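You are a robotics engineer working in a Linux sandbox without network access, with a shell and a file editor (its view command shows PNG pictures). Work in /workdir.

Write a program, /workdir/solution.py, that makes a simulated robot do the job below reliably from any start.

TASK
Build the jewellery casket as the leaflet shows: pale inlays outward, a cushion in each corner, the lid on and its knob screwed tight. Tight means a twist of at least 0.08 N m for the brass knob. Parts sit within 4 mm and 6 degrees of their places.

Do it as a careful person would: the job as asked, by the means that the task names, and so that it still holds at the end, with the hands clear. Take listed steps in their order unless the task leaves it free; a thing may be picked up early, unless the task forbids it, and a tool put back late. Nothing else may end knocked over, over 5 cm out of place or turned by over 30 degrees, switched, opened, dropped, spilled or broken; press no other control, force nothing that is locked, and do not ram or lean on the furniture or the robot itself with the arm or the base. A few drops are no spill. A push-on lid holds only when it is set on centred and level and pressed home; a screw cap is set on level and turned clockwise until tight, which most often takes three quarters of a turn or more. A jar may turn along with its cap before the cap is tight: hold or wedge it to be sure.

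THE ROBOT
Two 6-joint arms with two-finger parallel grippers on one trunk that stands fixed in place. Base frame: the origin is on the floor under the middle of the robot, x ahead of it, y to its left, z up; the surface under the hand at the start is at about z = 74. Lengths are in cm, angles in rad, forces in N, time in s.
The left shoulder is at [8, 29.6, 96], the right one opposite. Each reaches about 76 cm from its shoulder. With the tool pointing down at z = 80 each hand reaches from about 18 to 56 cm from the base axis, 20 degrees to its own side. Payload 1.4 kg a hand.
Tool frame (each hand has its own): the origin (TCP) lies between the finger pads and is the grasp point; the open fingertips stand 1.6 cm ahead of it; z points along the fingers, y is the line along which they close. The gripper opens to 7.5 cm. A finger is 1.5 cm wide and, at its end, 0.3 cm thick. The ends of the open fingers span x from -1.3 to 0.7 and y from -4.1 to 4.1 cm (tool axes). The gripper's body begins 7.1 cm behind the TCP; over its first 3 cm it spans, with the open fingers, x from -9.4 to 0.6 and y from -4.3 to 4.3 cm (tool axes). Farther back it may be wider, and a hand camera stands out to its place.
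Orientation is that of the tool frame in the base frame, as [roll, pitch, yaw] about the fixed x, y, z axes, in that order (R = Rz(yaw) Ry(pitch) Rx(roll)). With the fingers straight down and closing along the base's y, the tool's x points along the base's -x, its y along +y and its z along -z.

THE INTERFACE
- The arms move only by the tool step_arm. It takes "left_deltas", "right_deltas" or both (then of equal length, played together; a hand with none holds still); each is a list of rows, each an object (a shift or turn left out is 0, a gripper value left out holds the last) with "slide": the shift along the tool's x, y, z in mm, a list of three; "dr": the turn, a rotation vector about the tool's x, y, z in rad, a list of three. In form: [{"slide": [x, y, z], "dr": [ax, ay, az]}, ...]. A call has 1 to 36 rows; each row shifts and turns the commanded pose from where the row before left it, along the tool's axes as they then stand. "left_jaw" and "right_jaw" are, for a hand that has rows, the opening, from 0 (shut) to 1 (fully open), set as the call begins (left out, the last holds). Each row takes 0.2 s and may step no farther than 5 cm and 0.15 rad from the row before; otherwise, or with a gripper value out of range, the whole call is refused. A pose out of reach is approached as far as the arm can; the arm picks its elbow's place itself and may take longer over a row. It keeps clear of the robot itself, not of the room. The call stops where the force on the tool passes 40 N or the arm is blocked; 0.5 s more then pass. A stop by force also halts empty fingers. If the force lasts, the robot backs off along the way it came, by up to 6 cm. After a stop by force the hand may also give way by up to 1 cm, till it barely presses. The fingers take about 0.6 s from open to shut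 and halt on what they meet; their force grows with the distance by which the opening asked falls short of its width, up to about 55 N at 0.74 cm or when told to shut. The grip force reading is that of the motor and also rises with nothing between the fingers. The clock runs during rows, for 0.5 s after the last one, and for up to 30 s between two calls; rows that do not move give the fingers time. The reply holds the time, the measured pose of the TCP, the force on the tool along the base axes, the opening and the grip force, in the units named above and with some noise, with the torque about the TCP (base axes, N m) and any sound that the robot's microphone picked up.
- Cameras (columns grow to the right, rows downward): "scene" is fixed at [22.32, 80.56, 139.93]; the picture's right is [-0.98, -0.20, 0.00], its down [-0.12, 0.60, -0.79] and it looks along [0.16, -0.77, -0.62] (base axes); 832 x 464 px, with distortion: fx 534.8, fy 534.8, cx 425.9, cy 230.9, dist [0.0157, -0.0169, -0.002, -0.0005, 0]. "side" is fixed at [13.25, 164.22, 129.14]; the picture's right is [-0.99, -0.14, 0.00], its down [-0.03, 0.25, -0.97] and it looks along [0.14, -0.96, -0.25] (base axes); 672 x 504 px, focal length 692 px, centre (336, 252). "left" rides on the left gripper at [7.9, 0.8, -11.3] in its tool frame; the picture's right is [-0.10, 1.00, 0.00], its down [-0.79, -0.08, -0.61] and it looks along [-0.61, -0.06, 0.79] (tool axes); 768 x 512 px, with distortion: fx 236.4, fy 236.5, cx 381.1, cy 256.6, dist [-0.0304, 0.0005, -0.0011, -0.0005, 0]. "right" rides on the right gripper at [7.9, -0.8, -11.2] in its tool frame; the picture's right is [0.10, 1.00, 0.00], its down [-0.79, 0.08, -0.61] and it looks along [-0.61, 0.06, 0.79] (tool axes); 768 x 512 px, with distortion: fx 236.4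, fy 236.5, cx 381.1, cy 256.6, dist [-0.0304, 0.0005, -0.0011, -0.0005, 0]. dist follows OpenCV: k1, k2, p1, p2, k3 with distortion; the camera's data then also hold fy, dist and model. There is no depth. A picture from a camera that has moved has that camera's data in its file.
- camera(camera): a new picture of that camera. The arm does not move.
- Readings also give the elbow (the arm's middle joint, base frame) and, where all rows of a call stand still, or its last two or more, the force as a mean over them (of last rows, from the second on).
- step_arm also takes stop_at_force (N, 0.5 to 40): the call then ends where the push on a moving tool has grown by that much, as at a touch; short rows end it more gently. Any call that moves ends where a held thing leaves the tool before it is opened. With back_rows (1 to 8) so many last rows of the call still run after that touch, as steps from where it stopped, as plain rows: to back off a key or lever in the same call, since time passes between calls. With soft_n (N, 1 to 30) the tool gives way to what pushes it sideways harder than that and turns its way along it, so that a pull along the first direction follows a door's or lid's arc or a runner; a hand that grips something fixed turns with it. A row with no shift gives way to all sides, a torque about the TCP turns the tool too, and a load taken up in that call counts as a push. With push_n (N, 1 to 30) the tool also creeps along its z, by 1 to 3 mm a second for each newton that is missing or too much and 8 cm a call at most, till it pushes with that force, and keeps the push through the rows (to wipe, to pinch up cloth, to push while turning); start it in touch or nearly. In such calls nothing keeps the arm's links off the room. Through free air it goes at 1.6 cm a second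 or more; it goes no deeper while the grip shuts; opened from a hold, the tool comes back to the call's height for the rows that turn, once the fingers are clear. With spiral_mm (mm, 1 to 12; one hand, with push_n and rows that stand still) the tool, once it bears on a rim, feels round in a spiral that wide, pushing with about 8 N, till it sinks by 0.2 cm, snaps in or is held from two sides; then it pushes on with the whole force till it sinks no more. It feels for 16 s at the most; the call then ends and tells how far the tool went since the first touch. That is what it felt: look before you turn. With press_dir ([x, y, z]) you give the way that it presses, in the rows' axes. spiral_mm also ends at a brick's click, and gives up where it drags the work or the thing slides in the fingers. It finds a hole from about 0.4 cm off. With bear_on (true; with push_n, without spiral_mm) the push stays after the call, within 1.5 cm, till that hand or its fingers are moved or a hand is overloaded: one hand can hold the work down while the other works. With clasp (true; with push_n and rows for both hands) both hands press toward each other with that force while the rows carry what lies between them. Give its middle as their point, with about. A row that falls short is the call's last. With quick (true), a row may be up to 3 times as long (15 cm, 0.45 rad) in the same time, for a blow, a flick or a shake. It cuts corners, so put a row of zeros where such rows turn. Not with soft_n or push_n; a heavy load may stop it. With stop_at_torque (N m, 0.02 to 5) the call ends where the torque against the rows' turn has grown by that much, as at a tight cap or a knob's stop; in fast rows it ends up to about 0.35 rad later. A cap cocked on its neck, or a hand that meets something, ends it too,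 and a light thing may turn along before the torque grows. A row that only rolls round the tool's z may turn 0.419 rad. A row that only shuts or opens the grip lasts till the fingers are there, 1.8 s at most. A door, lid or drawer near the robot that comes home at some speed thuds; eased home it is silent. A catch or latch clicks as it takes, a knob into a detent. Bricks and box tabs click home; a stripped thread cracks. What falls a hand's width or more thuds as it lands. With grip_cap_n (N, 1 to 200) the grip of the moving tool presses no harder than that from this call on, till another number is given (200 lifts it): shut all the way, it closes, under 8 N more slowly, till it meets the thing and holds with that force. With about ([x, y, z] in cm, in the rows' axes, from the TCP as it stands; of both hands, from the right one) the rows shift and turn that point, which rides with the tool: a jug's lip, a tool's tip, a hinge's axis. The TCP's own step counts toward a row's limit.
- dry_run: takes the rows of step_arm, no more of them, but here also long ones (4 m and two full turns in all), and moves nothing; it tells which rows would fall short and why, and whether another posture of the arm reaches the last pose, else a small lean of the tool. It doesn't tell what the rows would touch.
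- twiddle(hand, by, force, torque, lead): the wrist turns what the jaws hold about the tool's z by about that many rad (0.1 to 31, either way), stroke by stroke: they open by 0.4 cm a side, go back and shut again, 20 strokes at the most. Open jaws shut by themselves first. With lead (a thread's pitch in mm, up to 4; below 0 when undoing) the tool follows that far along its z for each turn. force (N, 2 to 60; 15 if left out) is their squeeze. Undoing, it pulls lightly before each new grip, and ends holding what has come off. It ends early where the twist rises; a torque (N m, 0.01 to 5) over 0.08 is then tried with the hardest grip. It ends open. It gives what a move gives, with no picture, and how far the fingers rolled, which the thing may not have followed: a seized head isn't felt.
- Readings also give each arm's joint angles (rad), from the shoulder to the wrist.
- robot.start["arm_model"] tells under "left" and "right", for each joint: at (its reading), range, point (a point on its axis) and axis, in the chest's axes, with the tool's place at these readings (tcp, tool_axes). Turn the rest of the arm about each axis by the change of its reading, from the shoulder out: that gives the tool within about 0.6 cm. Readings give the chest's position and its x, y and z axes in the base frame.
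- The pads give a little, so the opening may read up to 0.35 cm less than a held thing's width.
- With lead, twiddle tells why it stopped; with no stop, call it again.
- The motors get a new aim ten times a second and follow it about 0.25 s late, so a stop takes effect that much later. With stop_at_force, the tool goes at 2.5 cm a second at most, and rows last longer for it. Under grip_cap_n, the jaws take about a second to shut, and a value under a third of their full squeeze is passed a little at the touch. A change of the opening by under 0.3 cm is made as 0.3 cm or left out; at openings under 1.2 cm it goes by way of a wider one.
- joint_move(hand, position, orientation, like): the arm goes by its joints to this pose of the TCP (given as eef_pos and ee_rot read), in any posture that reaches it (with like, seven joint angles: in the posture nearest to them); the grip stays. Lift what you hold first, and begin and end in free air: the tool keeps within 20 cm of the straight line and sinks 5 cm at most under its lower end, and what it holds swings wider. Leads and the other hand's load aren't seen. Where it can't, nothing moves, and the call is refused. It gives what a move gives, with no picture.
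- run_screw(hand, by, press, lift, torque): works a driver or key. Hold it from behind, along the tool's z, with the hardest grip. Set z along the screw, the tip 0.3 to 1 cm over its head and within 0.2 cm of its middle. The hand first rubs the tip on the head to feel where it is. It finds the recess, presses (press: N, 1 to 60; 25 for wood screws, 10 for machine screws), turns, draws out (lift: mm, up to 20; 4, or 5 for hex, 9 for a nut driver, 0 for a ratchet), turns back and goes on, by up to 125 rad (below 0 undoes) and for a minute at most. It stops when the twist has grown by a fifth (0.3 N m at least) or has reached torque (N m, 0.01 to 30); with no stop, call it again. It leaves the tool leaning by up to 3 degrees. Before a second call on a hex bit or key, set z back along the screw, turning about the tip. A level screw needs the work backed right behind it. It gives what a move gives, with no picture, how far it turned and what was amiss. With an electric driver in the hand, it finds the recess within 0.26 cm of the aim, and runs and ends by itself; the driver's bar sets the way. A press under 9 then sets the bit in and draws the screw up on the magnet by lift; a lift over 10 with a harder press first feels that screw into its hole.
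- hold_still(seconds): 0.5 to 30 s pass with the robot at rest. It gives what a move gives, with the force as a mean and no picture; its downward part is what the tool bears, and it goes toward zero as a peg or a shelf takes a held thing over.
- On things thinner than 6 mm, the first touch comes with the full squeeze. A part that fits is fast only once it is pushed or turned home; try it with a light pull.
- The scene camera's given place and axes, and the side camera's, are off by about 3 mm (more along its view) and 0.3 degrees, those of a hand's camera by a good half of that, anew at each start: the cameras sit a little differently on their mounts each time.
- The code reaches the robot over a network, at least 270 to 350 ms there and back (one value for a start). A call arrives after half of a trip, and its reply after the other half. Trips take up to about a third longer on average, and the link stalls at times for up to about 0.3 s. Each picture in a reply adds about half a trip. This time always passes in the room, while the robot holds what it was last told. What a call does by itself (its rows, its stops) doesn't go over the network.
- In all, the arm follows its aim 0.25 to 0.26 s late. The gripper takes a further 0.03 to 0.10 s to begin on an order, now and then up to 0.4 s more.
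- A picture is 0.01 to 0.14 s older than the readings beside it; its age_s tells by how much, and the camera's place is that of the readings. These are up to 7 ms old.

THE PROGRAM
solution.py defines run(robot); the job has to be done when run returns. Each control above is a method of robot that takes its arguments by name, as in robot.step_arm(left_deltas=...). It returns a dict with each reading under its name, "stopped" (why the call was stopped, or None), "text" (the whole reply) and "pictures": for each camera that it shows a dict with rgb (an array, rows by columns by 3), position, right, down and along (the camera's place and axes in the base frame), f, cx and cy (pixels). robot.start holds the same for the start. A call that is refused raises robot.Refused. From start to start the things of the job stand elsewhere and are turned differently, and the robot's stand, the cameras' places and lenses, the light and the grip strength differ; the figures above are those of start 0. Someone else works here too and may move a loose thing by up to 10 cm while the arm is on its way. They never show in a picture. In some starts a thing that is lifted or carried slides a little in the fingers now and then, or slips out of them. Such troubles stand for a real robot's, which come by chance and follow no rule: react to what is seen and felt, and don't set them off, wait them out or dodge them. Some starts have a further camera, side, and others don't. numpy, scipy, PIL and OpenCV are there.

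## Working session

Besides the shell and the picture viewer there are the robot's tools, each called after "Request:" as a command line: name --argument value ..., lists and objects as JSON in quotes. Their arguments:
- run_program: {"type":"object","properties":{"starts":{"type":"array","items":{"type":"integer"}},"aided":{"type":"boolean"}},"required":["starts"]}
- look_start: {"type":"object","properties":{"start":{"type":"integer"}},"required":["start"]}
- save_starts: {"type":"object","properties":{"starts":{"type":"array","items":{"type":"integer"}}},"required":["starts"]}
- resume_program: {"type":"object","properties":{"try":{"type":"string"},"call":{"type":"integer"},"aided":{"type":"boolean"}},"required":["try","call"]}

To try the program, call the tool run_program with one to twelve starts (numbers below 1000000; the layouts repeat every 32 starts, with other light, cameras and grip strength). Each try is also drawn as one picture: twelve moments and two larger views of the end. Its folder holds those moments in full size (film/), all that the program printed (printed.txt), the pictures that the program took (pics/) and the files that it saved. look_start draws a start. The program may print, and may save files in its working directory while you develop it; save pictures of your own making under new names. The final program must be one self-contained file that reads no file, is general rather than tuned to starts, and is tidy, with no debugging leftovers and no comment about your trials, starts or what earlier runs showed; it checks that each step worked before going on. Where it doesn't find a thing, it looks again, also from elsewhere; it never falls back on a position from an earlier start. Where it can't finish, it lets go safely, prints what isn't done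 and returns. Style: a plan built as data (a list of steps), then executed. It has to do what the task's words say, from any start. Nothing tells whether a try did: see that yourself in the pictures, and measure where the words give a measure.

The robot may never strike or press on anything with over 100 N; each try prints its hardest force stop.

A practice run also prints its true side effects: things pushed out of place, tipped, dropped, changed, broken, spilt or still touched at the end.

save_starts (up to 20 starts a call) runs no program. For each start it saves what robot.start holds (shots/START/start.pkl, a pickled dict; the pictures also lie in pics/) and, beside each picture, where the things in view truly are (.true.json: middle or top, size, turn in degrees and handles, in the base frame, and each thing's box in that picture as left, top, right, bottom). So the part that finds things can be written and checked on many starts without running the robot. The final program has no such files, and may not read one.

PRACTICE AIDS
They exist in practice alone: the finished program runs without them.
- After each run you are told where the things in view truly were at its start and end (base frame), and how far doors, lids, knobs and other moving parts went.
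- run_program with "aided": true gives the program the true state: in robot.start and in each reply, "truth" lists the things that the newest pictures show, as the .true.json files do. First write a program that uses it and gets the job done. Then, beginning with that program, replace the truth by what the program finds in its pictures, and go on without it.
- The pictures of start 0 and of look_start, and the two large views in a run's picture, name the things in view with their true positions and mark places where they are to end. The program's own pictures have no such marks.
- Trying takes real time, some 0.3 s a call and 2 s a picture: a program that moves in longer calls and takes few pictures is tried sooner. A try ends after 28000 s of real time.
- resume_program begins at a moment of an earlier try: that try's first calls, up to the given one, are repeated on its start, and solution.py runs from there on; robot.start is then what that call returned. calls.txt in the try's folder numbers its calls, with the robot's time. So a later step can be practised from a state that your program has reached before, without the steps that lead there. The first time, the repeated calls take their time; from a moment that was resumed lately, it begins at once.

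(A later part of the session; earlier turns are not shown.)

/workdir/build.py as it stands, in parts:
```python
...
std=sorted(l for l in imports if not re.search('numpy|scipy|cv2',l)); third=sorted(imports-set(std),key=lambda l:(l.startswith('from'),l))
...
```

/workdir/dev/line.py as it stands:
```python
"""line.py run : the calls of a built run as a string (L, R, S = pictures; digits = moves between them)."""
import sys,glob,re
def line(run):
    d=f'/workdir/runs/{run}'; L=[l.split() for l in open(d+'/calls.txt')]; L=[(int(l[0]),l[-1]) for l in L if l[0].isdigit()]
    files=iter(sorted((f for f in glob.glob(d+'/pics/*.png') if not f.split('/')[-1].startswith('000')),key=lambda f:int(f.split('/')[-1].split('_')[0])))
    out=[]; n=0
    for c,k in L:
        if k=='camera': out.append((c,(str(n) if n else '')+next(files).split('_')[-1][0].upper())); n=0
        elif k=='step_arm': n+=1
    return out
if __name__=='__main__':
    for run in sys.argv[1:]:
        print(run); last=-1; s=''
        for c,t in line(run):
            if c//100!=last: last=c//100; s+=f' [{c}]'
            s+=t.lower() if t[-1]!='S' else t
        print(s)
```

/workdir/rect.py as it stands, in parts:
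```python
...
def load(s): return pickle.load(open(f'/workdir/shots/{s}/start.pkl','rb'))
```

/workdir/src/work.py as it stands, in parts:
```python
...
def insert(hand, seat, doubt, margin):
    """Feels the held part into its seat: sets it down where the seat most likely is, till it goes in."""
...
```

View /workdir/v/a.png

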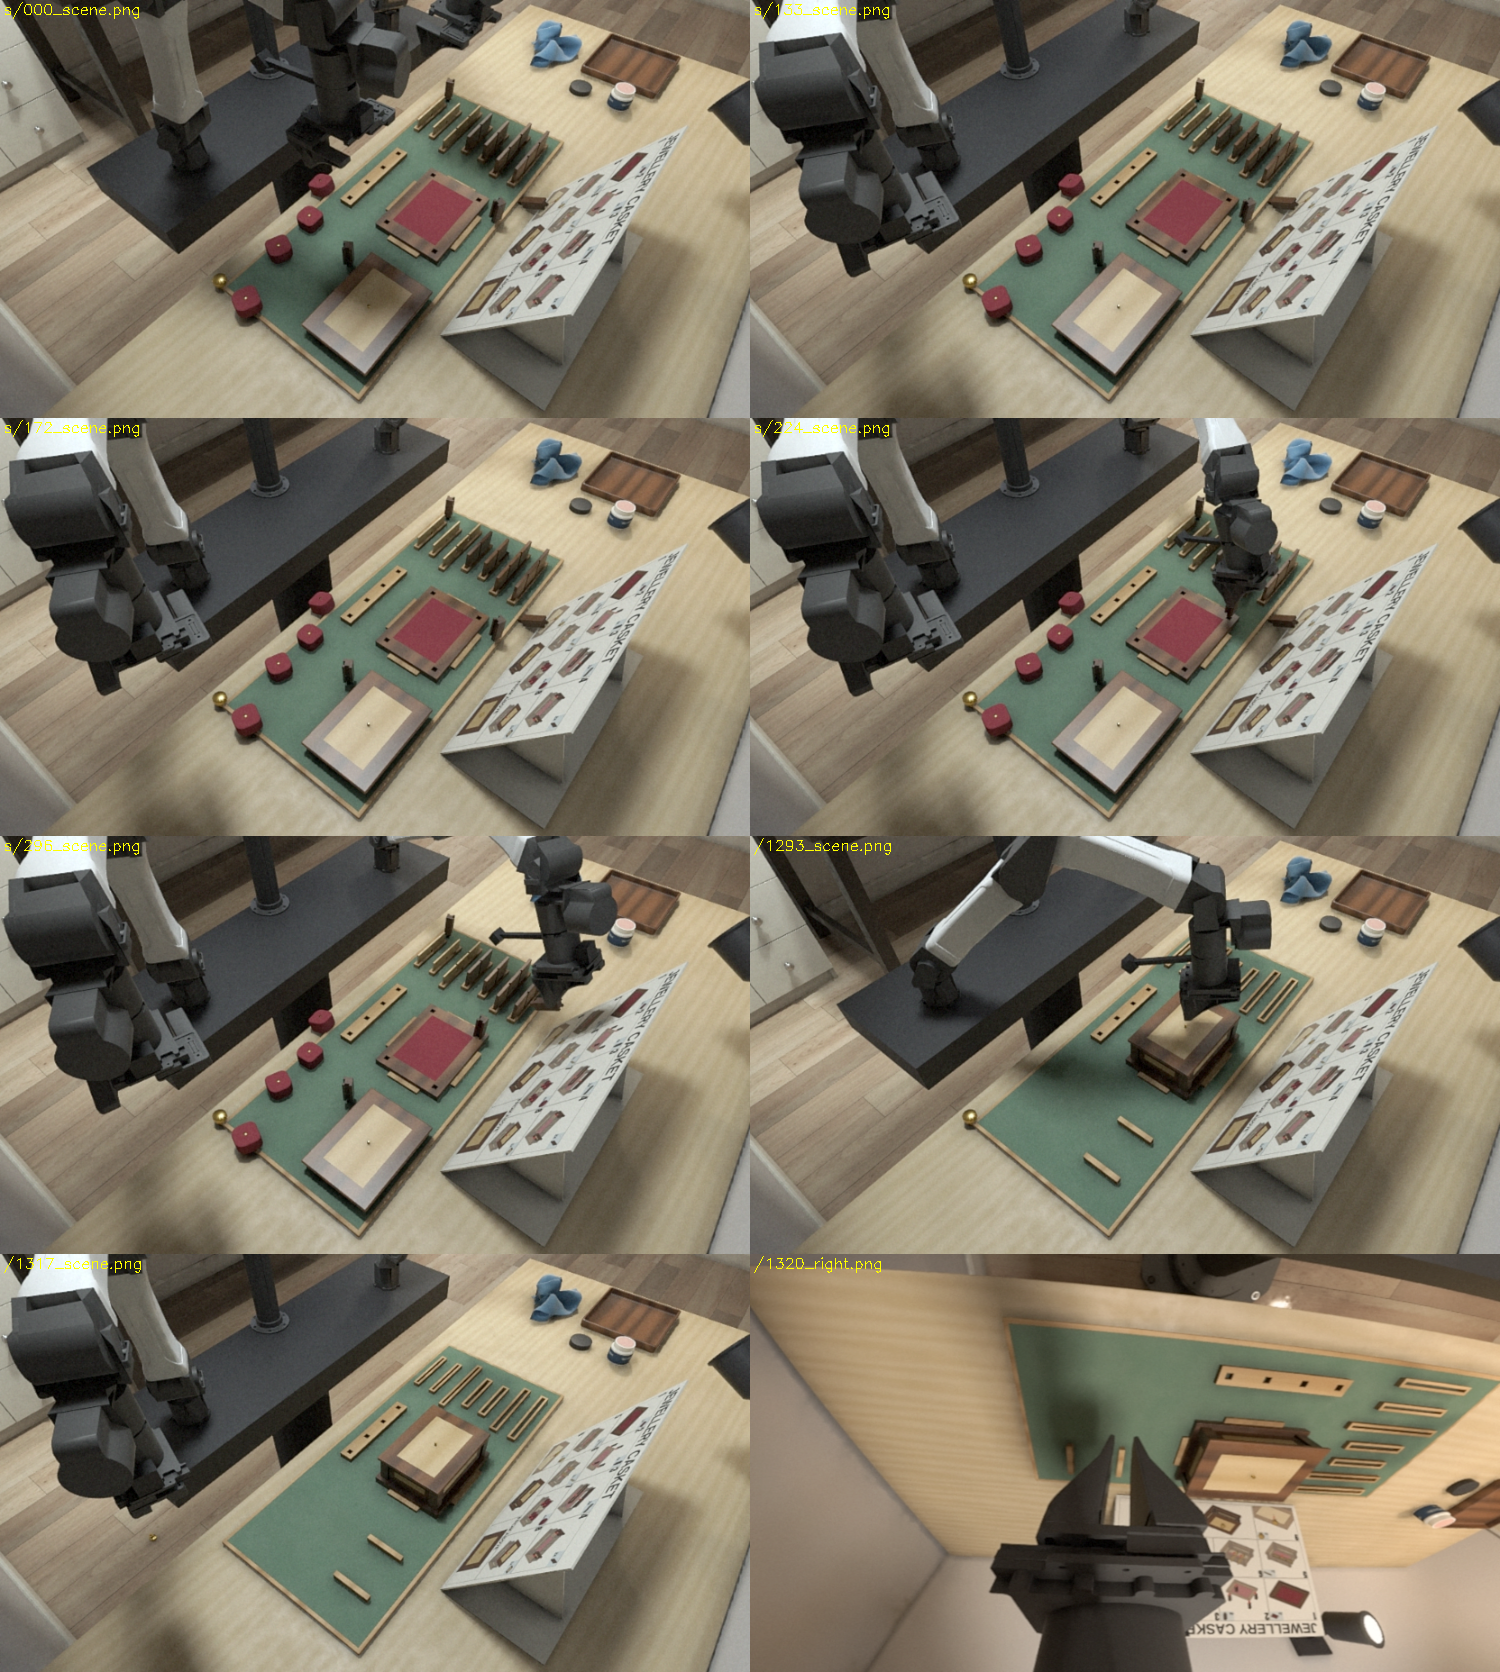

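```bash
cd /workdir && cat dev/off.py dev/cm.py | head -120; grep -n "def onto_rim" -A42 src/find.py; sed -n 1,76p src/kit.py | grep -n -i "cushion\|DIVIDER_TALL\|PANEL_TALL\|RIM_Z\|FLOOR_Z"; ls -t dev | head -20
```

```text
"""Offline views of a run without notes."""
from data import *
from work import *
STATE['quiet']=True
def pics_of(run):
    d=f'/workdir/runs/{run}'
    cams=[int(l.split()[0]) for l in open(d+'/calls.txt') if l.split()[-1]=='camera']
    files=sorted((f for f in glob.glob(d+'/pics/*.png') if not f.split('/')[-1].startswith('000')),key=lambda f:int(f.split('/')[-1].split('_')[0]))
    return dict(zip(cams,files))
def hand_view(f,W,gap=1.7,guess=None):
    v=View(load_pic(f)); side=1 if 'left' in f else -1
    R=np.array([[-0.10*side,1,0],[-0.79,-0.08*side,-0.61],[-0.61,-0.06*side,0.79]]).T; U,_,V=np.linalg.svd(R)
    mount=frame(CAMERA_PLACE*(1,side,1),U@V); tool=v.told@inv(mount)
    v.mask_out([apply(tool,P) for P in gripper_solids(gap)],9)
    firm=[b for b in W.bodies if b.firm]
    if guess is None: aim_roughly(v,W.bodies)
    else: v.T=guess@v.told
    v.share=align(v,[v],W.bodies,firm,[1,1,1,.1,.1,.1],(24,12,6,3,2,2)); v.tool=v.T@inv(mount); return v
from off import *
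def built_world(S):
    W=World(S); W.bodies=[b for b in W.bodies if b.name in('table','bench','platform','lid')]
    for n in ('post','long panel','short panel','long divider','cross divider'):
        for s in KINDS[n].seats: b=Body(n,KINDS[n].shape,S@s); b.seat=b.T; W.bodies.append(b)
    return W
def samples():
    D=pickle.load(open('../v/cy.pkl','rb')); out=[]
    d0=[d for d in D if (d['st'],d['call'])==(6041,708)][0]; run='044_start6041'
    L=pickle.load(open(f'/workdir/runs/{run}/log.pkl','rb')); files=sorted(glob.glob(f'/workdir/runs/{run}/pics/*.png'),key=lambda f:int(os.path.basename(f).split('_')[0]))
    for c,a,k in L['notes']:
        if a[0]=='look' and c in(9,29,45,65):
            v=View(load_pic(files[k['shot']-1])); v.T=k['T']; out.append((f'044 {c}',v,built_world(d0['S']),d0['seat'],13 if c==65 else np.nan))
    for d in D:
        if d['st']==6037: continue
        f,T,tool=d['after']; v=View(load_pic(f)); v.T=T; v.mask_out([apply(tool,P) for P in gripper_solids(0)],9); out.append((f"{d['st']} {d['call']}",v,built_world(d['S']),d['seat'],d['true']))
    return out
if __name__=='__main__':
    from scipy.optimize import least_squares
    for name,v,W,seat,true in samples()[:4]:
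        b=Body('cushion',CUSHION,seat); onto_button(b,v,W.bodies+[b],0.7)
        a=np.arange(72)*5*DEG; r=np.arange(1.6,3,0.02); P=np.stack([np.cos(a)[:,None]*r,np.sin(a)[:,None]*r,np.full((72,len(r)),2.6)],-1)
        t=tone(v.sample(v.project(apply(b.T,P)))); d=np.linalg.norm(t[:,6:]-t[:,:-6],axis=2); first=(np.linalg.norm(t-t[:,:1],axis=2)>0.3).argmax(1)
        e=np.array([r[3:-3][max(f-10,0):f+4][d[i,max(f-10,0):f+4].argmax()] for i,f in enumerate(first)]); xy=np.c_[np.cos(a)*e,np.sin(a)*e]
        def res(p):
            u=(xy-p[:2])@rz(p[2])[:2,:2]; return (np.abs(u)**p[4]).sum(1)**(1/p[4])-p[3]
        s=least_squares(res,[0,0,0,2.1,3.5],loss='soft_l1',f_scale=.03); print(name,s.x*(10,10,57.3,1,1),np.median(np.abs(s.fun)).round(3))
267:def onto_rim(cushion, view, bodies):
268-    """Fits a seated cushion to where its even top ends in a view from above; gives the share of the rim that matches."""
269-    def misses(x):
270-        return np.r_[np.linalg.norm((found - x[:2]) @ rz(x[2])[:2, :2], 4, axis=1) - x[3], (x[3] - 2.1) / 2]
271-
272-    cushion.T, eye, smooth = cushion.seat, view.T[:3, 3], cv2.GaussianBlur(view.colours, (0, 0), 0.6)
273-    spokes = np.stack([turned([(radius, CUSHION_TALL - 0.1)], 4, 96) for radius in np.arange(1.4, 2.9, 0.02)], 1)
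274-    for _ in range(3):
275-        P = apply(cushion.T, spokes)
276-        tones = tone(view.sample(view.project(P), smooth))
277-        changed = np.linalg.norm(tones[:, 12:] - tones[:, :-12], axis=2) > 0.3
278-        ends, outward = P[np.arange(len(P)), changed.argmax(1) + 12], unit(P[:, 1] - P[:, 0])
279-        seen = (changed.any(1) & view.shows(ends) & ((outward * (eye - ends)).sum(1) < 0.7)
280-                & (cast([b for b in bodies if b is not cushion], eye, ends - eye)[0] > 1))
281-        found = apply(inv(cushion.seat), ends[seen])[:, :2]
282-        fit = min((least_squares(misses, (0, 0, yaw, 2.1), loss='cauchy', f_scale=0.04) for yaw in (-0.25, 0, 0.25)),
283-                  key=lambda fit: fit.cost)
284-        cushion.T = cushion.seat @ frame((*fit.x[:2], 0), rz(fit.x[2]))
285-    note('rim', len(found), (np.abs(fit.fun) < 0.05).mean(), fit.x[3], twist(cushion.seat, cushion.T) * MM, body=cushion)  # dev
286-    return (np.abs(fit.fun) < 0.05).sum() / max(len(found), 45)
287-
288-
289-def scatter(span, step=0.15):
290-    return grid(*[np.arange(-span, span + 0.01, step)] * 2, (0,))
291-
292-
293-def stand_on_ground(S, body, views, bodies, sigma):
294-    """Finds whether a thing that stands near the edge of the mat is on it or beside it."""
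295-    T, fits = body.T, []
296-    if set(ground(S, T[:3, 3] + turned([(1.5, 0)]))) == {TABLE_Z, MAT_Z}:
297-        for level in TABLE_Z, MAT_Z:
298-            best_fit(body, views, bodies, [frame((*T[:2, 3], level), T[:3, :3])], scatter(1.35), sigma)
299-            borne = level in ground(S, body.T[:3, 3] + turned([(0.15, 0)]))
300-            fits.append((borne, agreement(body, views, bodies)[0][0], body.T))
301-        note('levels', [(f[0], round(f[1]), apply(inv(S), f[2][:3, 3])) for f in fits])  # dev
302-        body.T = max(fits, key=lambda fit: fit[:2])[2]
303-
304-
305-def on_the_ground(T, shift=0.4, turn=0.3):
306-    """How far a thing at T may be off that can only have slid and turned on the ground."""
307-    return np.kron(np.eye(2), T[:3, :3].T) * (shift, shift, 0.025, 0.004, 0.004, turn)
308-
309-
6:TABLE_Z, MAT_Z, FLOOR_Z, RIM_Z = 74.0, 75.1, 76.7, 81.7
10:PANEL_HALF, PANEL_TALL, DIVIDER_HALF, DIVIDER_TALL = 0.35, 5.0, 0.2, 3.4
14:LID_Z, CUSHION_TALL = RIM_Z - LID_PLUG, 2.8
21:    return Shape(cut(box(PANEL_HALF, half_length, (0, PANEL_TALL), WALNUT), *voids)
27:    return Shape(cut(box(DIVIDER_HALF, half_length, (0, DIVIDER_TALL), MAPLE), *voids))
41:CUSHION = Shape([box(*half, (0, CUSHION_TALL), VELVET) for half in ((2.1, 1.1), (1.1, 2.1), (1.75, 1.75))],
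59:    boxes += cut(box(7.19, 9.59, (MAT_Z, FLOOR_Z), WALNUT), *holes)
60:    boxes.append(box(5.0, 6.9, (FLOOR_Z - 0.1, FLOOR_Z), VELVET))
tol051.py
t_fh.py
slide2.py
e_tmp.py
slide.py
p7008.py
line.py
tol050.py
t3.py
t2.py
rv.py
t_tmp.py
cm.py
cv.py
srch.py
cy.py
grv.py
e_tmp2.py
off.py
sheet.py
```

```bash
cd /workdir && python dev/line.py 051_start8001 051_start8011 | cut -c1-2000; cat v/exp_sq.py | head -80
```

```text
051_start8001
 [1]S2S1r1r1r1r2l1l1l1l3r1r1r3rS1rS1rS7r2r3rS1r1r3r1r1r3rS1rS [101]1rS8r1r3rS1r1r3r1r1r3rS1rS1rS2r2r3rS1r1r3r1r1r3rS1rS1rS [205]17r4r5r18r2r3rS1r1r3r1r1r3rS1rS6rS2l1l [314]22S1l1l1l2l1l1l3lS1lS1lS3l4l9l5l3lS1l1l3l1l2l3lS [401]1lS1lS17l12l2l2l2lS9l2l3lS1lS6l1l2lS2l1l4lS [505]10lS2l1l4l3lS1lS1lS3l4l3lS1l1l3l1l1l3lS1lS1lS2l5l3lS1l1l3l [600]1l2l3lS1lS1lS5l5l3lS1l1l3l1l1l3lS1lS1lS3l4l3lS1l1l3l1l2l [701]3lS1lS1lS3l5l3lS1l1l3l1l1l3lS1lS1lS2l5l3lS1l1l4r1r2r3rS [800]2rS1rS6r1r3r1r2r3rS1rS1rS8r1r3r1r1r3rS1rS1rS8r1r [900]3r1r1r3rS1rS1rS10r1r2r2l1l1l2l21l1l1l [1007]21l2r1r21r1r2r1r3r3rS1rS1rS5r2r3rS3l1l4l [1101]3lS1lS1lS10l4l2r1r5r5r5r5r5r5r5r5r [1207]5r5r5r5r5r5r5r5r6r5r5r5r2rS [1301]2r1r4r3rS1rS1rS7r1r3rS2l1l20S
051_start8011
 [1]S2S1r1r1r1r2l1l1l1l3r1r1r3rS1rS1rS9r9r2r3rS1r1r4l [100]1l2l3lS1lS1lS5l5l2l3lS1l1l4r1r1r3rS1rS1rS7r9r2r3rS1r [200]1r3r1r1r3rS1rS1rS5r6r7r1r3rS1r1r3r1r5r3rS1rS6rS2r [300]1r2S1r1r1r1r2l1l1l1l3r1r1r3rS1rS6rS2l1l18SS1r1r [402]1r1r2l1l1l1l1l1l1l2l1l1l3lS1lS1lS5l4l3lS1l1l3l1l1l3lS1lS1lS [505]9l4l3lS1l1l3l1l1l3lS1lS1lS4l5l3lS1l1l3l1l1l3lS1lS1lS8l [601]4l3lS1l1l3l1l1l3lS1lS1lS8l5l3lS1l1l3l1l1l3lS1lS1lS5l5l [703]3lS1l1l3l1l1l3lS1lS1lS9l5l3lS1l1l3l1l1l3lS1lS1lS7l1l [807]4r1r2r3rS1rS1rS7r1r3r1r1r3rS1rS1rS8r1r2r1r2r1r2r1r [902]3r1r2r3rS1rS1rS12r1r3l2r1r2l3r1r3r3rS1rS1rS5r1r3rS [1006]3l1l1l3lS1lS1lS2l4l1l1l5l5l5l5l5l5l5l [1103]5l5l5l5l5l5l5l5l5l5l5l5l5l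 [1202]2lS1l1l23S
import sys,pickle; sys.path.insert(0,'/workdir/src'); sys.path.insert(0,'/workdir/v')
from job import *
from exp_cush import built_world
def run(robot):
    now=robot.start; robot=Spy(robot); robot.start=pickle.load(open('/workdir/shots/6041/start.pkl','rb'))
    try:
        d=[d for d in pickle.load(open('/workdir/v/cy.pkl','rb')) if (d['st'],d['call'])==(6041,708)][0]
        W=built_world(d['S']); seat=d['seat']; L,h=Hand(robot,'left',W),Hand(robot,'right',W); L.take(now); h.take(now)
        h.look(learn=False); h.take(robot.step_arm(right_deltas=[{}]*4,right_jaw=5.5/7.5))
        up=h.tool[:3,:3].T@Z; h.take(robot.step_arm(right_deltas=[{'slide':(8*up).tolist()}]*7)); h.rebase(); L.rebase(); h.look()
        c=Body('cushion',CUSHION,seat); c.seat=seat; W.bodies.append(c)
        J=Job(robot); J.world,J.hands,J.busy=W,[L,h],[h]
        J.search(J.survey()); J.carry_out('fit','cushion',4)
        note('PHASE look'); J.square('cushion',4)
        note('PHASE spoil')
        for c,(x,y,a) in zip(W.fitted('cushion'),((0,0,14),(0,0,-14),(0,0,-14),(0,0,14))):
            seat=c.seat; c.seat=twisted(c.T,np.r_[x,y,0,0,0,a*DEG]); hand,poses=best_twirl(J.hands,c); c.seat=seat; J.use(hand); twirl(hand,poses)
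        note('PHASE square'); J.carry_out('square','cushion',4); J.use(None)
    except Exception:
        import traceback; note('CRASH',traceback.format_exc())
    robot.save()
```

```bash
cd /workdir && python dev/sheet.py 051_start8001 left 53.4 -9.4 79.5 11 5 900:1110 && cp v/a.png v/b.png && python dev/sheet.py 051_start8001 right 53.4 -9.4 79.5 11 5 795:1066 && python - <<'E'
import cv2,numpy as np
a,b=cv2.imread('/workdir/v/a.png'),cv2.imread('/workdir/v/b.png'); print(a.shape,b.shape)
E
```

```text
14
40
(2016, 1260, 3) (756, 1260, 3)
```

View /workdir/v/a.png

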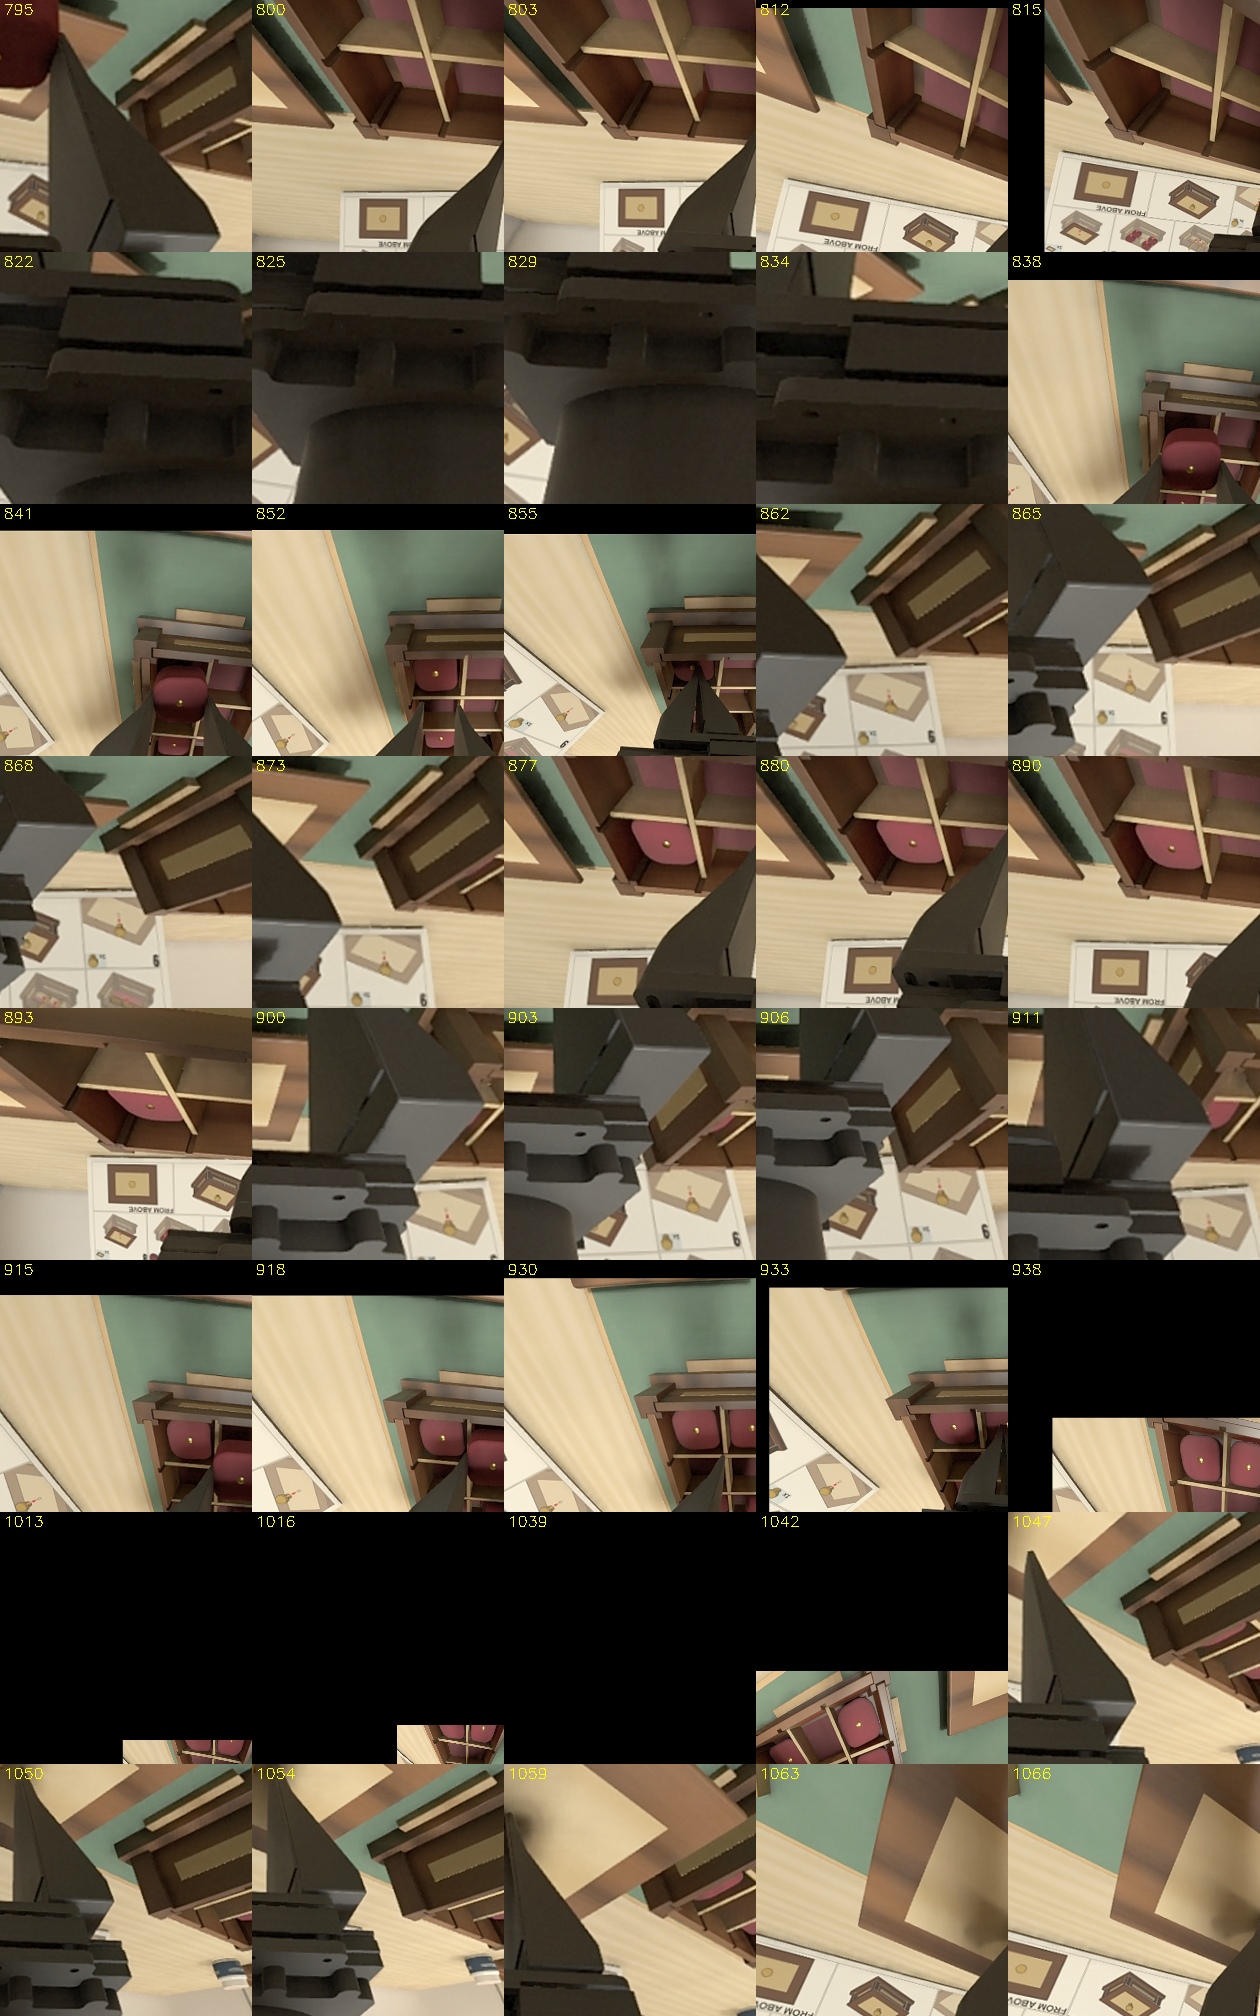

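View /workdir/v/b.png

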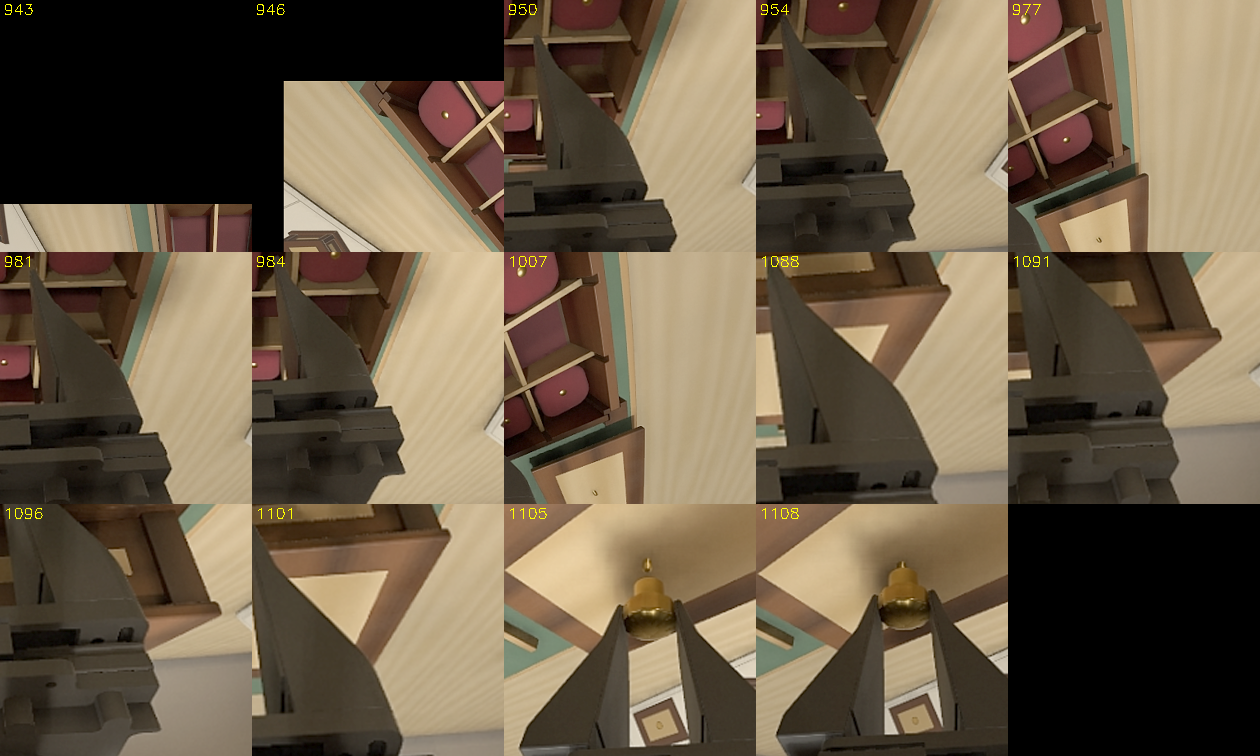

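```bash
cd /workdir && python - <<'E'
import sys; sys.path.insert(0,'dev'); 
import glob,json,numpy as np,cv2
d='/workdir/runs/051_start8001'
cams=[int(l.split()[0]) for l in open(d+'/calls.txt') if l.split()[-1]=='camera']
files=sorted((f for f in glob.glob(d+'/pics/*.png') if not f.split('/')[-1].startswith('000')),key=lambda f:int(f.split('/')[-1].split('_')[0]))
P=dict(zip(cams,files)); T=[]
for c in (877,880,890,893,938,943,946,950,954,977,981,984,1007,1013,1016,1039,1042):
    f=P[c]; j=json.load(open(f[:-3]+'json')); print(c,f[-14:],j['position'],np.round(j['along'],2))
    im=cv2.imread(f); v=np.array([42.3,-3.8,79.5])-j['position']; z=max(v@j['along'],3)
    u=j['cx']+j['f']*(v@j['right'])/z; w=j['cy']+j['f']*(v@j['down'])/z; r=j['f']*7/z; S=300
    M=np.array([[S/2/r,0,S/2-u*S/2/r],[0,S/2/r,S/2-w*S/2/r]]); t=cv2.warpAffine(im,M,(S,S),flags=cv2.INTER_CUBIC)
    t=(255*(t/255.)**0.7).astype(np.uint8); cv2.putText(t,str(c),(3,14),0,0.5,(0,255,255),1); T.append(t)
while len(T)%5: T.append(0*t)
cv2.imwrite('v/a.png',np.vstack([np.hstack(T[i:i+5]) for i in range(0,len(T),5)]))
E
```

```text
877 /914_right.png [32.83, 4.76, 96.2] [ 0.77  0.06 -0.64]
880 /917_right.png [33.54, 4.68, 94.12] [ 0.76  0.05 -0.64]
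890 /927_right.png [31.48, 3.92, 95.48] [ 0.86  0.09 -0.51]
893 /930_right.png [32.34, 4.4, 88.39] [ 0.89  0.09 -0.45]
938 /975_right.png [42.32, -6.6, 96.54] [-0.04  0.65 -0.76]
943 s/980_left.png [48.35, 2.66, 97.58] [ 0.09  0.46 -0.89]
946 s/983_left.png [42.38, 3.14, 97.38] [ 0.32  0.36 -0.88]
950 s/987_left.png [44.33, 12.43, 95.41] [-0.05 -0.69 -0.72]
954 s/991_left.png [44.07, 12.51, 93.08] [-0.05 -0.68 -0.73]
977 /1015_left.png [43.91, 5.21, 95.95] [-0.35 -0.51 -0.78]
981 /1019_left.png [44.34, 11.94, 96.08] [-0.05 -0.62 -0.78]
984 /1022_left.png [44.06, 11.83, 93.72] [-0.05 -0.62 -0.78]
1007 /1045_left.png [43.84, 5.03, 95.98] [-0.35 -0.51 -0.79]
1013 1051_right.png [43.68, -6.35, 94.04] [-0.04  0.82 -0.57]
1016 1054_right.png [43.9, -6.76, 91.3] [-0.04  0.82 -0.57]
1039 1078_right.png [44.02, 4.71, 96.85] [-0.54  0.29 -0.79]
1042 1081_right.png [49.1, -6.36, 97.06] [-0.53  0.28 -0.8 ]
```

View /workdir/v/a.png

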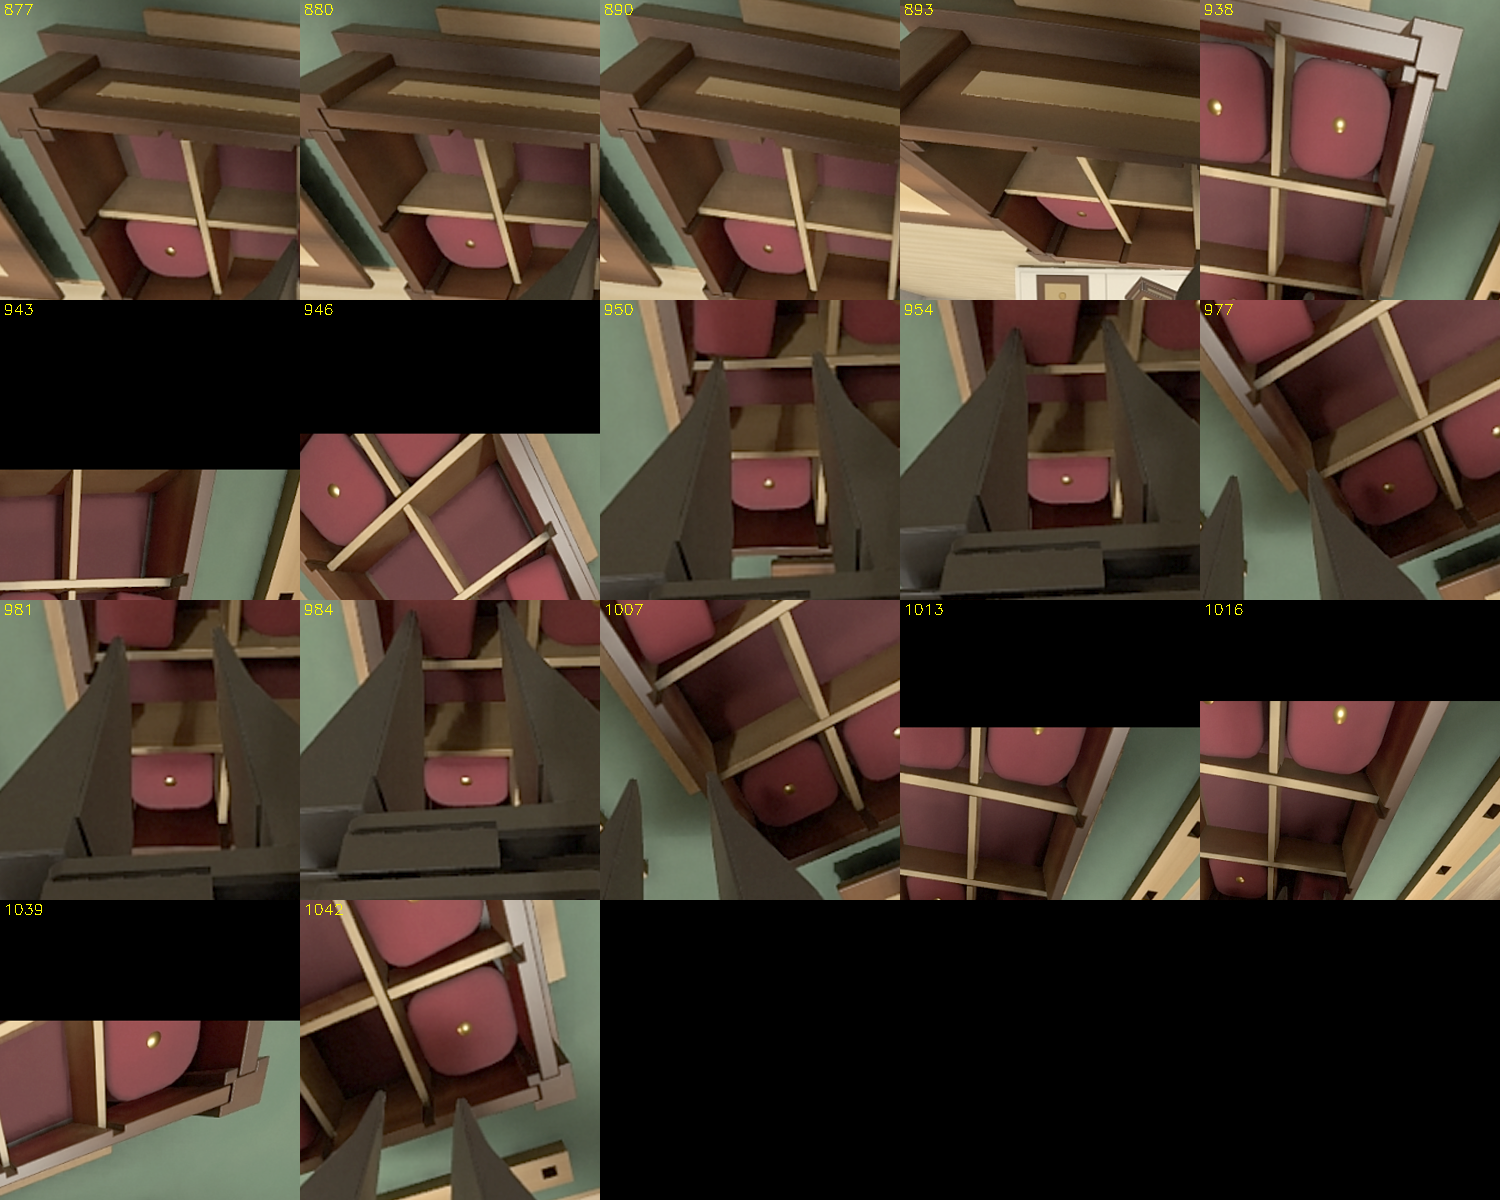

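```bash
cd /workdir && python - <<'E'
import glob,json,numpy as np,cv2
d='/workdir/runs/051_start8001'
cams=[int(l.split()[0]) for l in open(d+'/calls.txt') if l.split()[-1]=='camera']
files=sorted((f for f in glob.glob(d+'/pics/*.png') if not f.split('/')[-1].startswith('000')),key=lambda f:int(f.split('/')[-1].split('_')[0]))
P=dict(zip(cams,files)); T=[]
for c in (865,868,873,877,880,890,893,943,946,954,977,1007):
    f=P[c]; j=json.load(open(f[:-3]+'json'))
    im=cv2.imread(f); S=375; u,w,r=381,235,130
    if c>900:
        v=np.array([42.3,5.5,79.5])-j['position']; z=max(v@j['along'],3)
        u=j['cx']+j['f']*(v@j['right'])/z; w=j['cy']+j['f']*(v@j['down'])/z; r=j['f']*8/z
    M=np.array([[S/2/r,0,S/2-u*S/2/r],[0,S/2/r,S/2-w*S/2/r]]); t=cv2.warpAffine(im,M,(S,S),flags=cv2.INTER_CUBIC)
    t=(255*(t/255.)**0.7).astype(np.uint8); cv2.putText(t,str(c),(3,14),0,0.5,(0,255,255),1); T.append(t)
cv2.imwrite('v/a.png',np.vstack([np.hstack(T[i:i+4]) for i in range(0,len(T),4)]))
E
sed -n 877,897p runs/051_start8001/calls.txt | tr '\n' ';'
```

```text
877 1364.8 s camera;878 1365.4 s camera;879 1368.0 s step_arm;880 1368.3 s camera;881 1368.9 s camera;882 1370.5 s step_arm;883 1371.8 s step_arm;884 1374.2 s step_arm;885 1376.3 s step_arm;886 1377.3 s step_arm;887 1378.9 s step_arm;888 1381.0 s step_arm;889 1384.3 s step_arm;890 1384.6 s camera;891 1385.3 s dry_run;892 1389.7 s step_arm;893 1390.1 s camera;894 1390.7 s dry_run;895 1393.3 s step_arm;896 1394.8 s joint_move;897 1396.8 s step_arm;
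```

View /workdir/v/a.png

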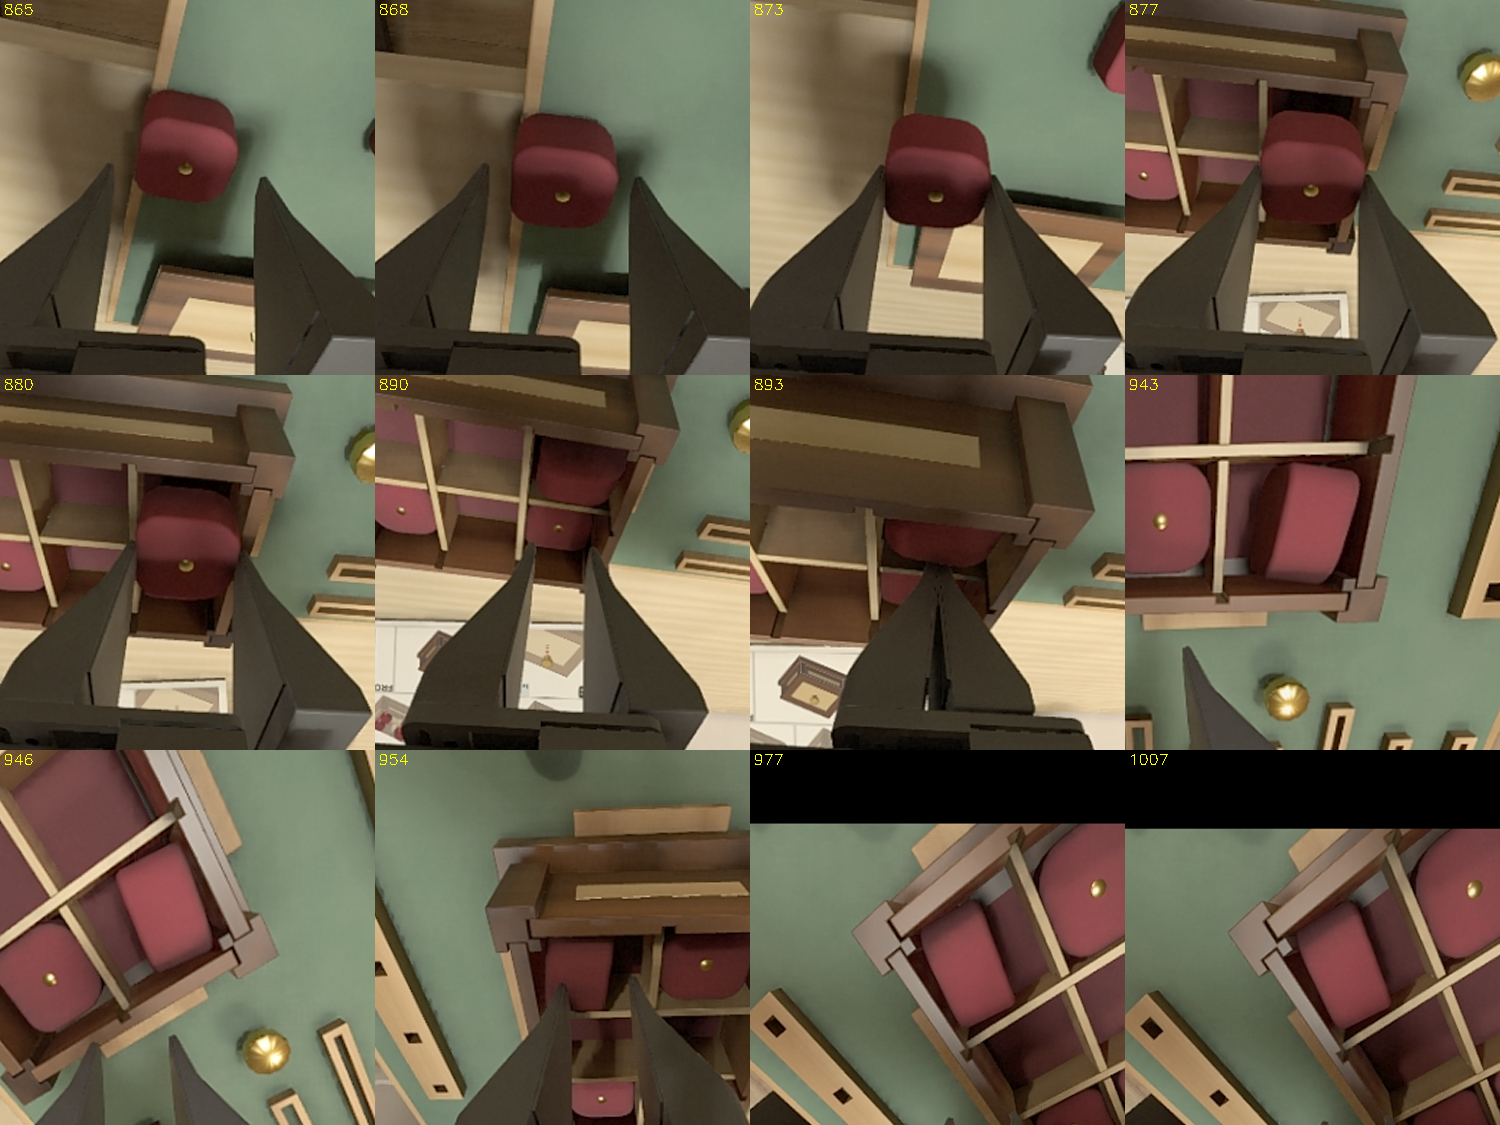

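```bash
cd /workdir/dev && cat > e_tmp.py <<'E'
import numpy as np, tol050, tol051
seat=tol050.seat
def offs(r):
    P=np.array(r['p']+r['L']+r['s'])[:,:2]; c=P.mean(0); Q=P-c
    ref=np.array([np.sign(q)*seat[k] for k in 'pLs' for q in np.array(r[k])[:,:2]-c])
    a=np.arctan2((ref[:,0]*Q[:,1]-ref[:,1]*Q[:,0]).sum(),(ref*Q).sum()); Rm=np.array([[np.cos(a),-np.sin(a)],[np.sin(a),np.cos(a)]])
    v=np.array(r['c'],float); q=(v[:,:2]-c)@Rm; return np.sign(q),(q-np.sign(q)*seat['c'])*10,(v[:,2]-np.degrees(a)+45)%90-45
if __name__=='__main__':
  for M in tol050,tol051:
    A=np.vstack([np.c_[(*offs(r),np.full(len(r['c']),st))] for st,r in M.R.items()])
    for sx in -1,1:
        for sy in -1,1:
            B=A[(A[:,0]==sx)&(A[:,1]==sy)]; print(M.__name__,sx,sy,'x',np.sort(B[:,2]).round(1),'\n      yout',np.sort(B[:,3]*sy).round(1))
        B=A[A[:,0]==sx]; print('   mean',B[:,2].mean().round(2),B[:,2].std().round(2),(B[:,3]*B[:,1]).mean().round(2),(B[:,3]*B[:,1]).std().round(2))
    print([(int(a[5]),int(a[0]),int(a[1]),a[2:5].round(1).tolist()) for a in A if np.hypot(*a[2:4])>3.3])
E
python e_tmp.py; cd ../runs; for d in 051_start*; do echo $d $(stat -c %y $d/pics/000_scene.png | cut -c12-19) $(stat -c %y $d/calls.txt | cut -c12-19) $(tail -1 $d/calls.txt); done; nproc
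```

```text
tol050 -1 -1 x [-3.4 -3.1 -2.3 -2.2 -1.6 -1.6 -1.2 -0.8 -0.4  0.9  0.9  1.5] 
      yout [-1.2  0.3  0.3  0.4  1.   1.   1.3  1.6  1.7  1.8  1.8  2.2]
tol050 -1 1 x [-2.7 -2.3 -2.1 -1.9 -1.8 -1.7 -0.6 -0.4 -0.3 -0.2  0.5  1.4] 
      yout [-1.2 -0.3 -0.3 -0.3  0.2  0.3  1.5  1.9  2.2  2.3  2.3  2.5]
   mean -1.05 1.37 0.97 1.1
tol050 1 -1 x [-2.7 -2.1 -1.9 -1.5 -1.3 -1.  -0.9 -0.7  0.4  0.9  1.4  2.2] 
      yout [-2.5 -1.3 -0.3 -0.3  0.2  0.4  0.8  1.2  1.4  1.6  1.7  2.4]
tol050 1 1 x [-3.6 -3.1 -2.9 -2.2 -1.8 -1.7 -1.4 -1.2 -0.5  0.3  0.9  2.1] 
      yout [-1.7 -0.7  0.2  1.3  1.8  1.8  1.8  1.8  1.8  1.9  1.9  2.1]
   mean -0.93 1.57 0.81 1.31
[(7011, -1, -1, [-3.1, -1.3, 2.7]), (7014, 1, 1, [-3.6, 1.9, 0.5]), (7018, 1, 1, [-3.1, 1.8, -1.4]), (7018, -1, -1, [-3.4, -0.3, 0.6]), (7036, 1, 1, [-2.9, 1.8, -1.8])]
tol051 -1 -1 x [-2.5 -1.5 -1.5 -1.2 -1.  -0.9 -0.5 -0.4 -0.2 -0.1 -0.   0.1] 
      yout [-1.5 -0.2  0.4  1.   1.4  1.8  1.8  1.9  2.1  2.1  2.3  2.8]
tol051 -1 1 x [-7.8 -0.9 -0.7 -0.7  0.5  0.5  1.1  4.2] 
      yout [-1.9 -1.6 -1.3 -1.3  0.7  0.8  1.7  2.7]
   mean -0.68 2.1 0.79 1.52
tol051 1 -1 x [-2.7 -2.7 -2.4 -2.  -1.5 -1.3 -1.1  0.2  0.4  0.5  0.9  1.9] 
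      yout [-1.1 -0.4 -0.1  0.7  0.8  1.5  1.5  1.6  1.8  1.9  2.   2.2]
tol051 1 1 x [-3.5 -3.2 -3.1 -2.9 -2.7 -2.2 -2.2 -1.9 -1.4 -1.2 -0.8 -0. ] 
      yout [-2.5 -1.2 -1.1 -0.4  0.   0.1  0.5  1.3  1.6  1.8  1.8  2.7]
   mean -1.46 1.43 0.71 1.28
[(8001, 1, 1, [-3.1, -2.5, -0.4]), (8001, -1, 1, [-7.8, 0.8, -7.4]), (8007, 1, 1, [-2.9, 1.6, 0.2]), (8008, 1, -1, [-2.7, -1.9, 0.3]), (8011, -1, 1, [4.2, 2.7, 0.5]), (8012, 1, 1, [-3.5, 1.3, 4.3]), (8015, 1, 1, [-2.7, 2.7, -1.0])]
051_start8001 00:00:00 00:00:00 1367 2273.6 s camera
051_start8004 00:00:00 00:00:00 1110 1933.1 s camera
051_start8007 00:00:00 00:00:00 1091 1845.0 s step_arm
051_start8008 00:00:00 00:00:00 1112 1933.5 s camera
051_start8009 00:00:00 00:00:00 1512 2667.3 s step_arm
051_start8011 00:00:00 00:00:00 1236 2179.6 s camera
051_start8012 00:00:00 00:00:00 1186 2060.0 s camera
051_start8015 00:00:00 00:00:00 1317 2194.5 s camera
051_start8017 00:00:00 00:00:00 1156 2008.2 s camera
051_start8019 00:00:00 00:00:00 1506 2784.6 s camera
051_start8026 00:00:00 00:00:00 1079 1891.9 s step_arm
051_start8031 00:00:00 00:00:00 1155 2012.2 s camera
2
```

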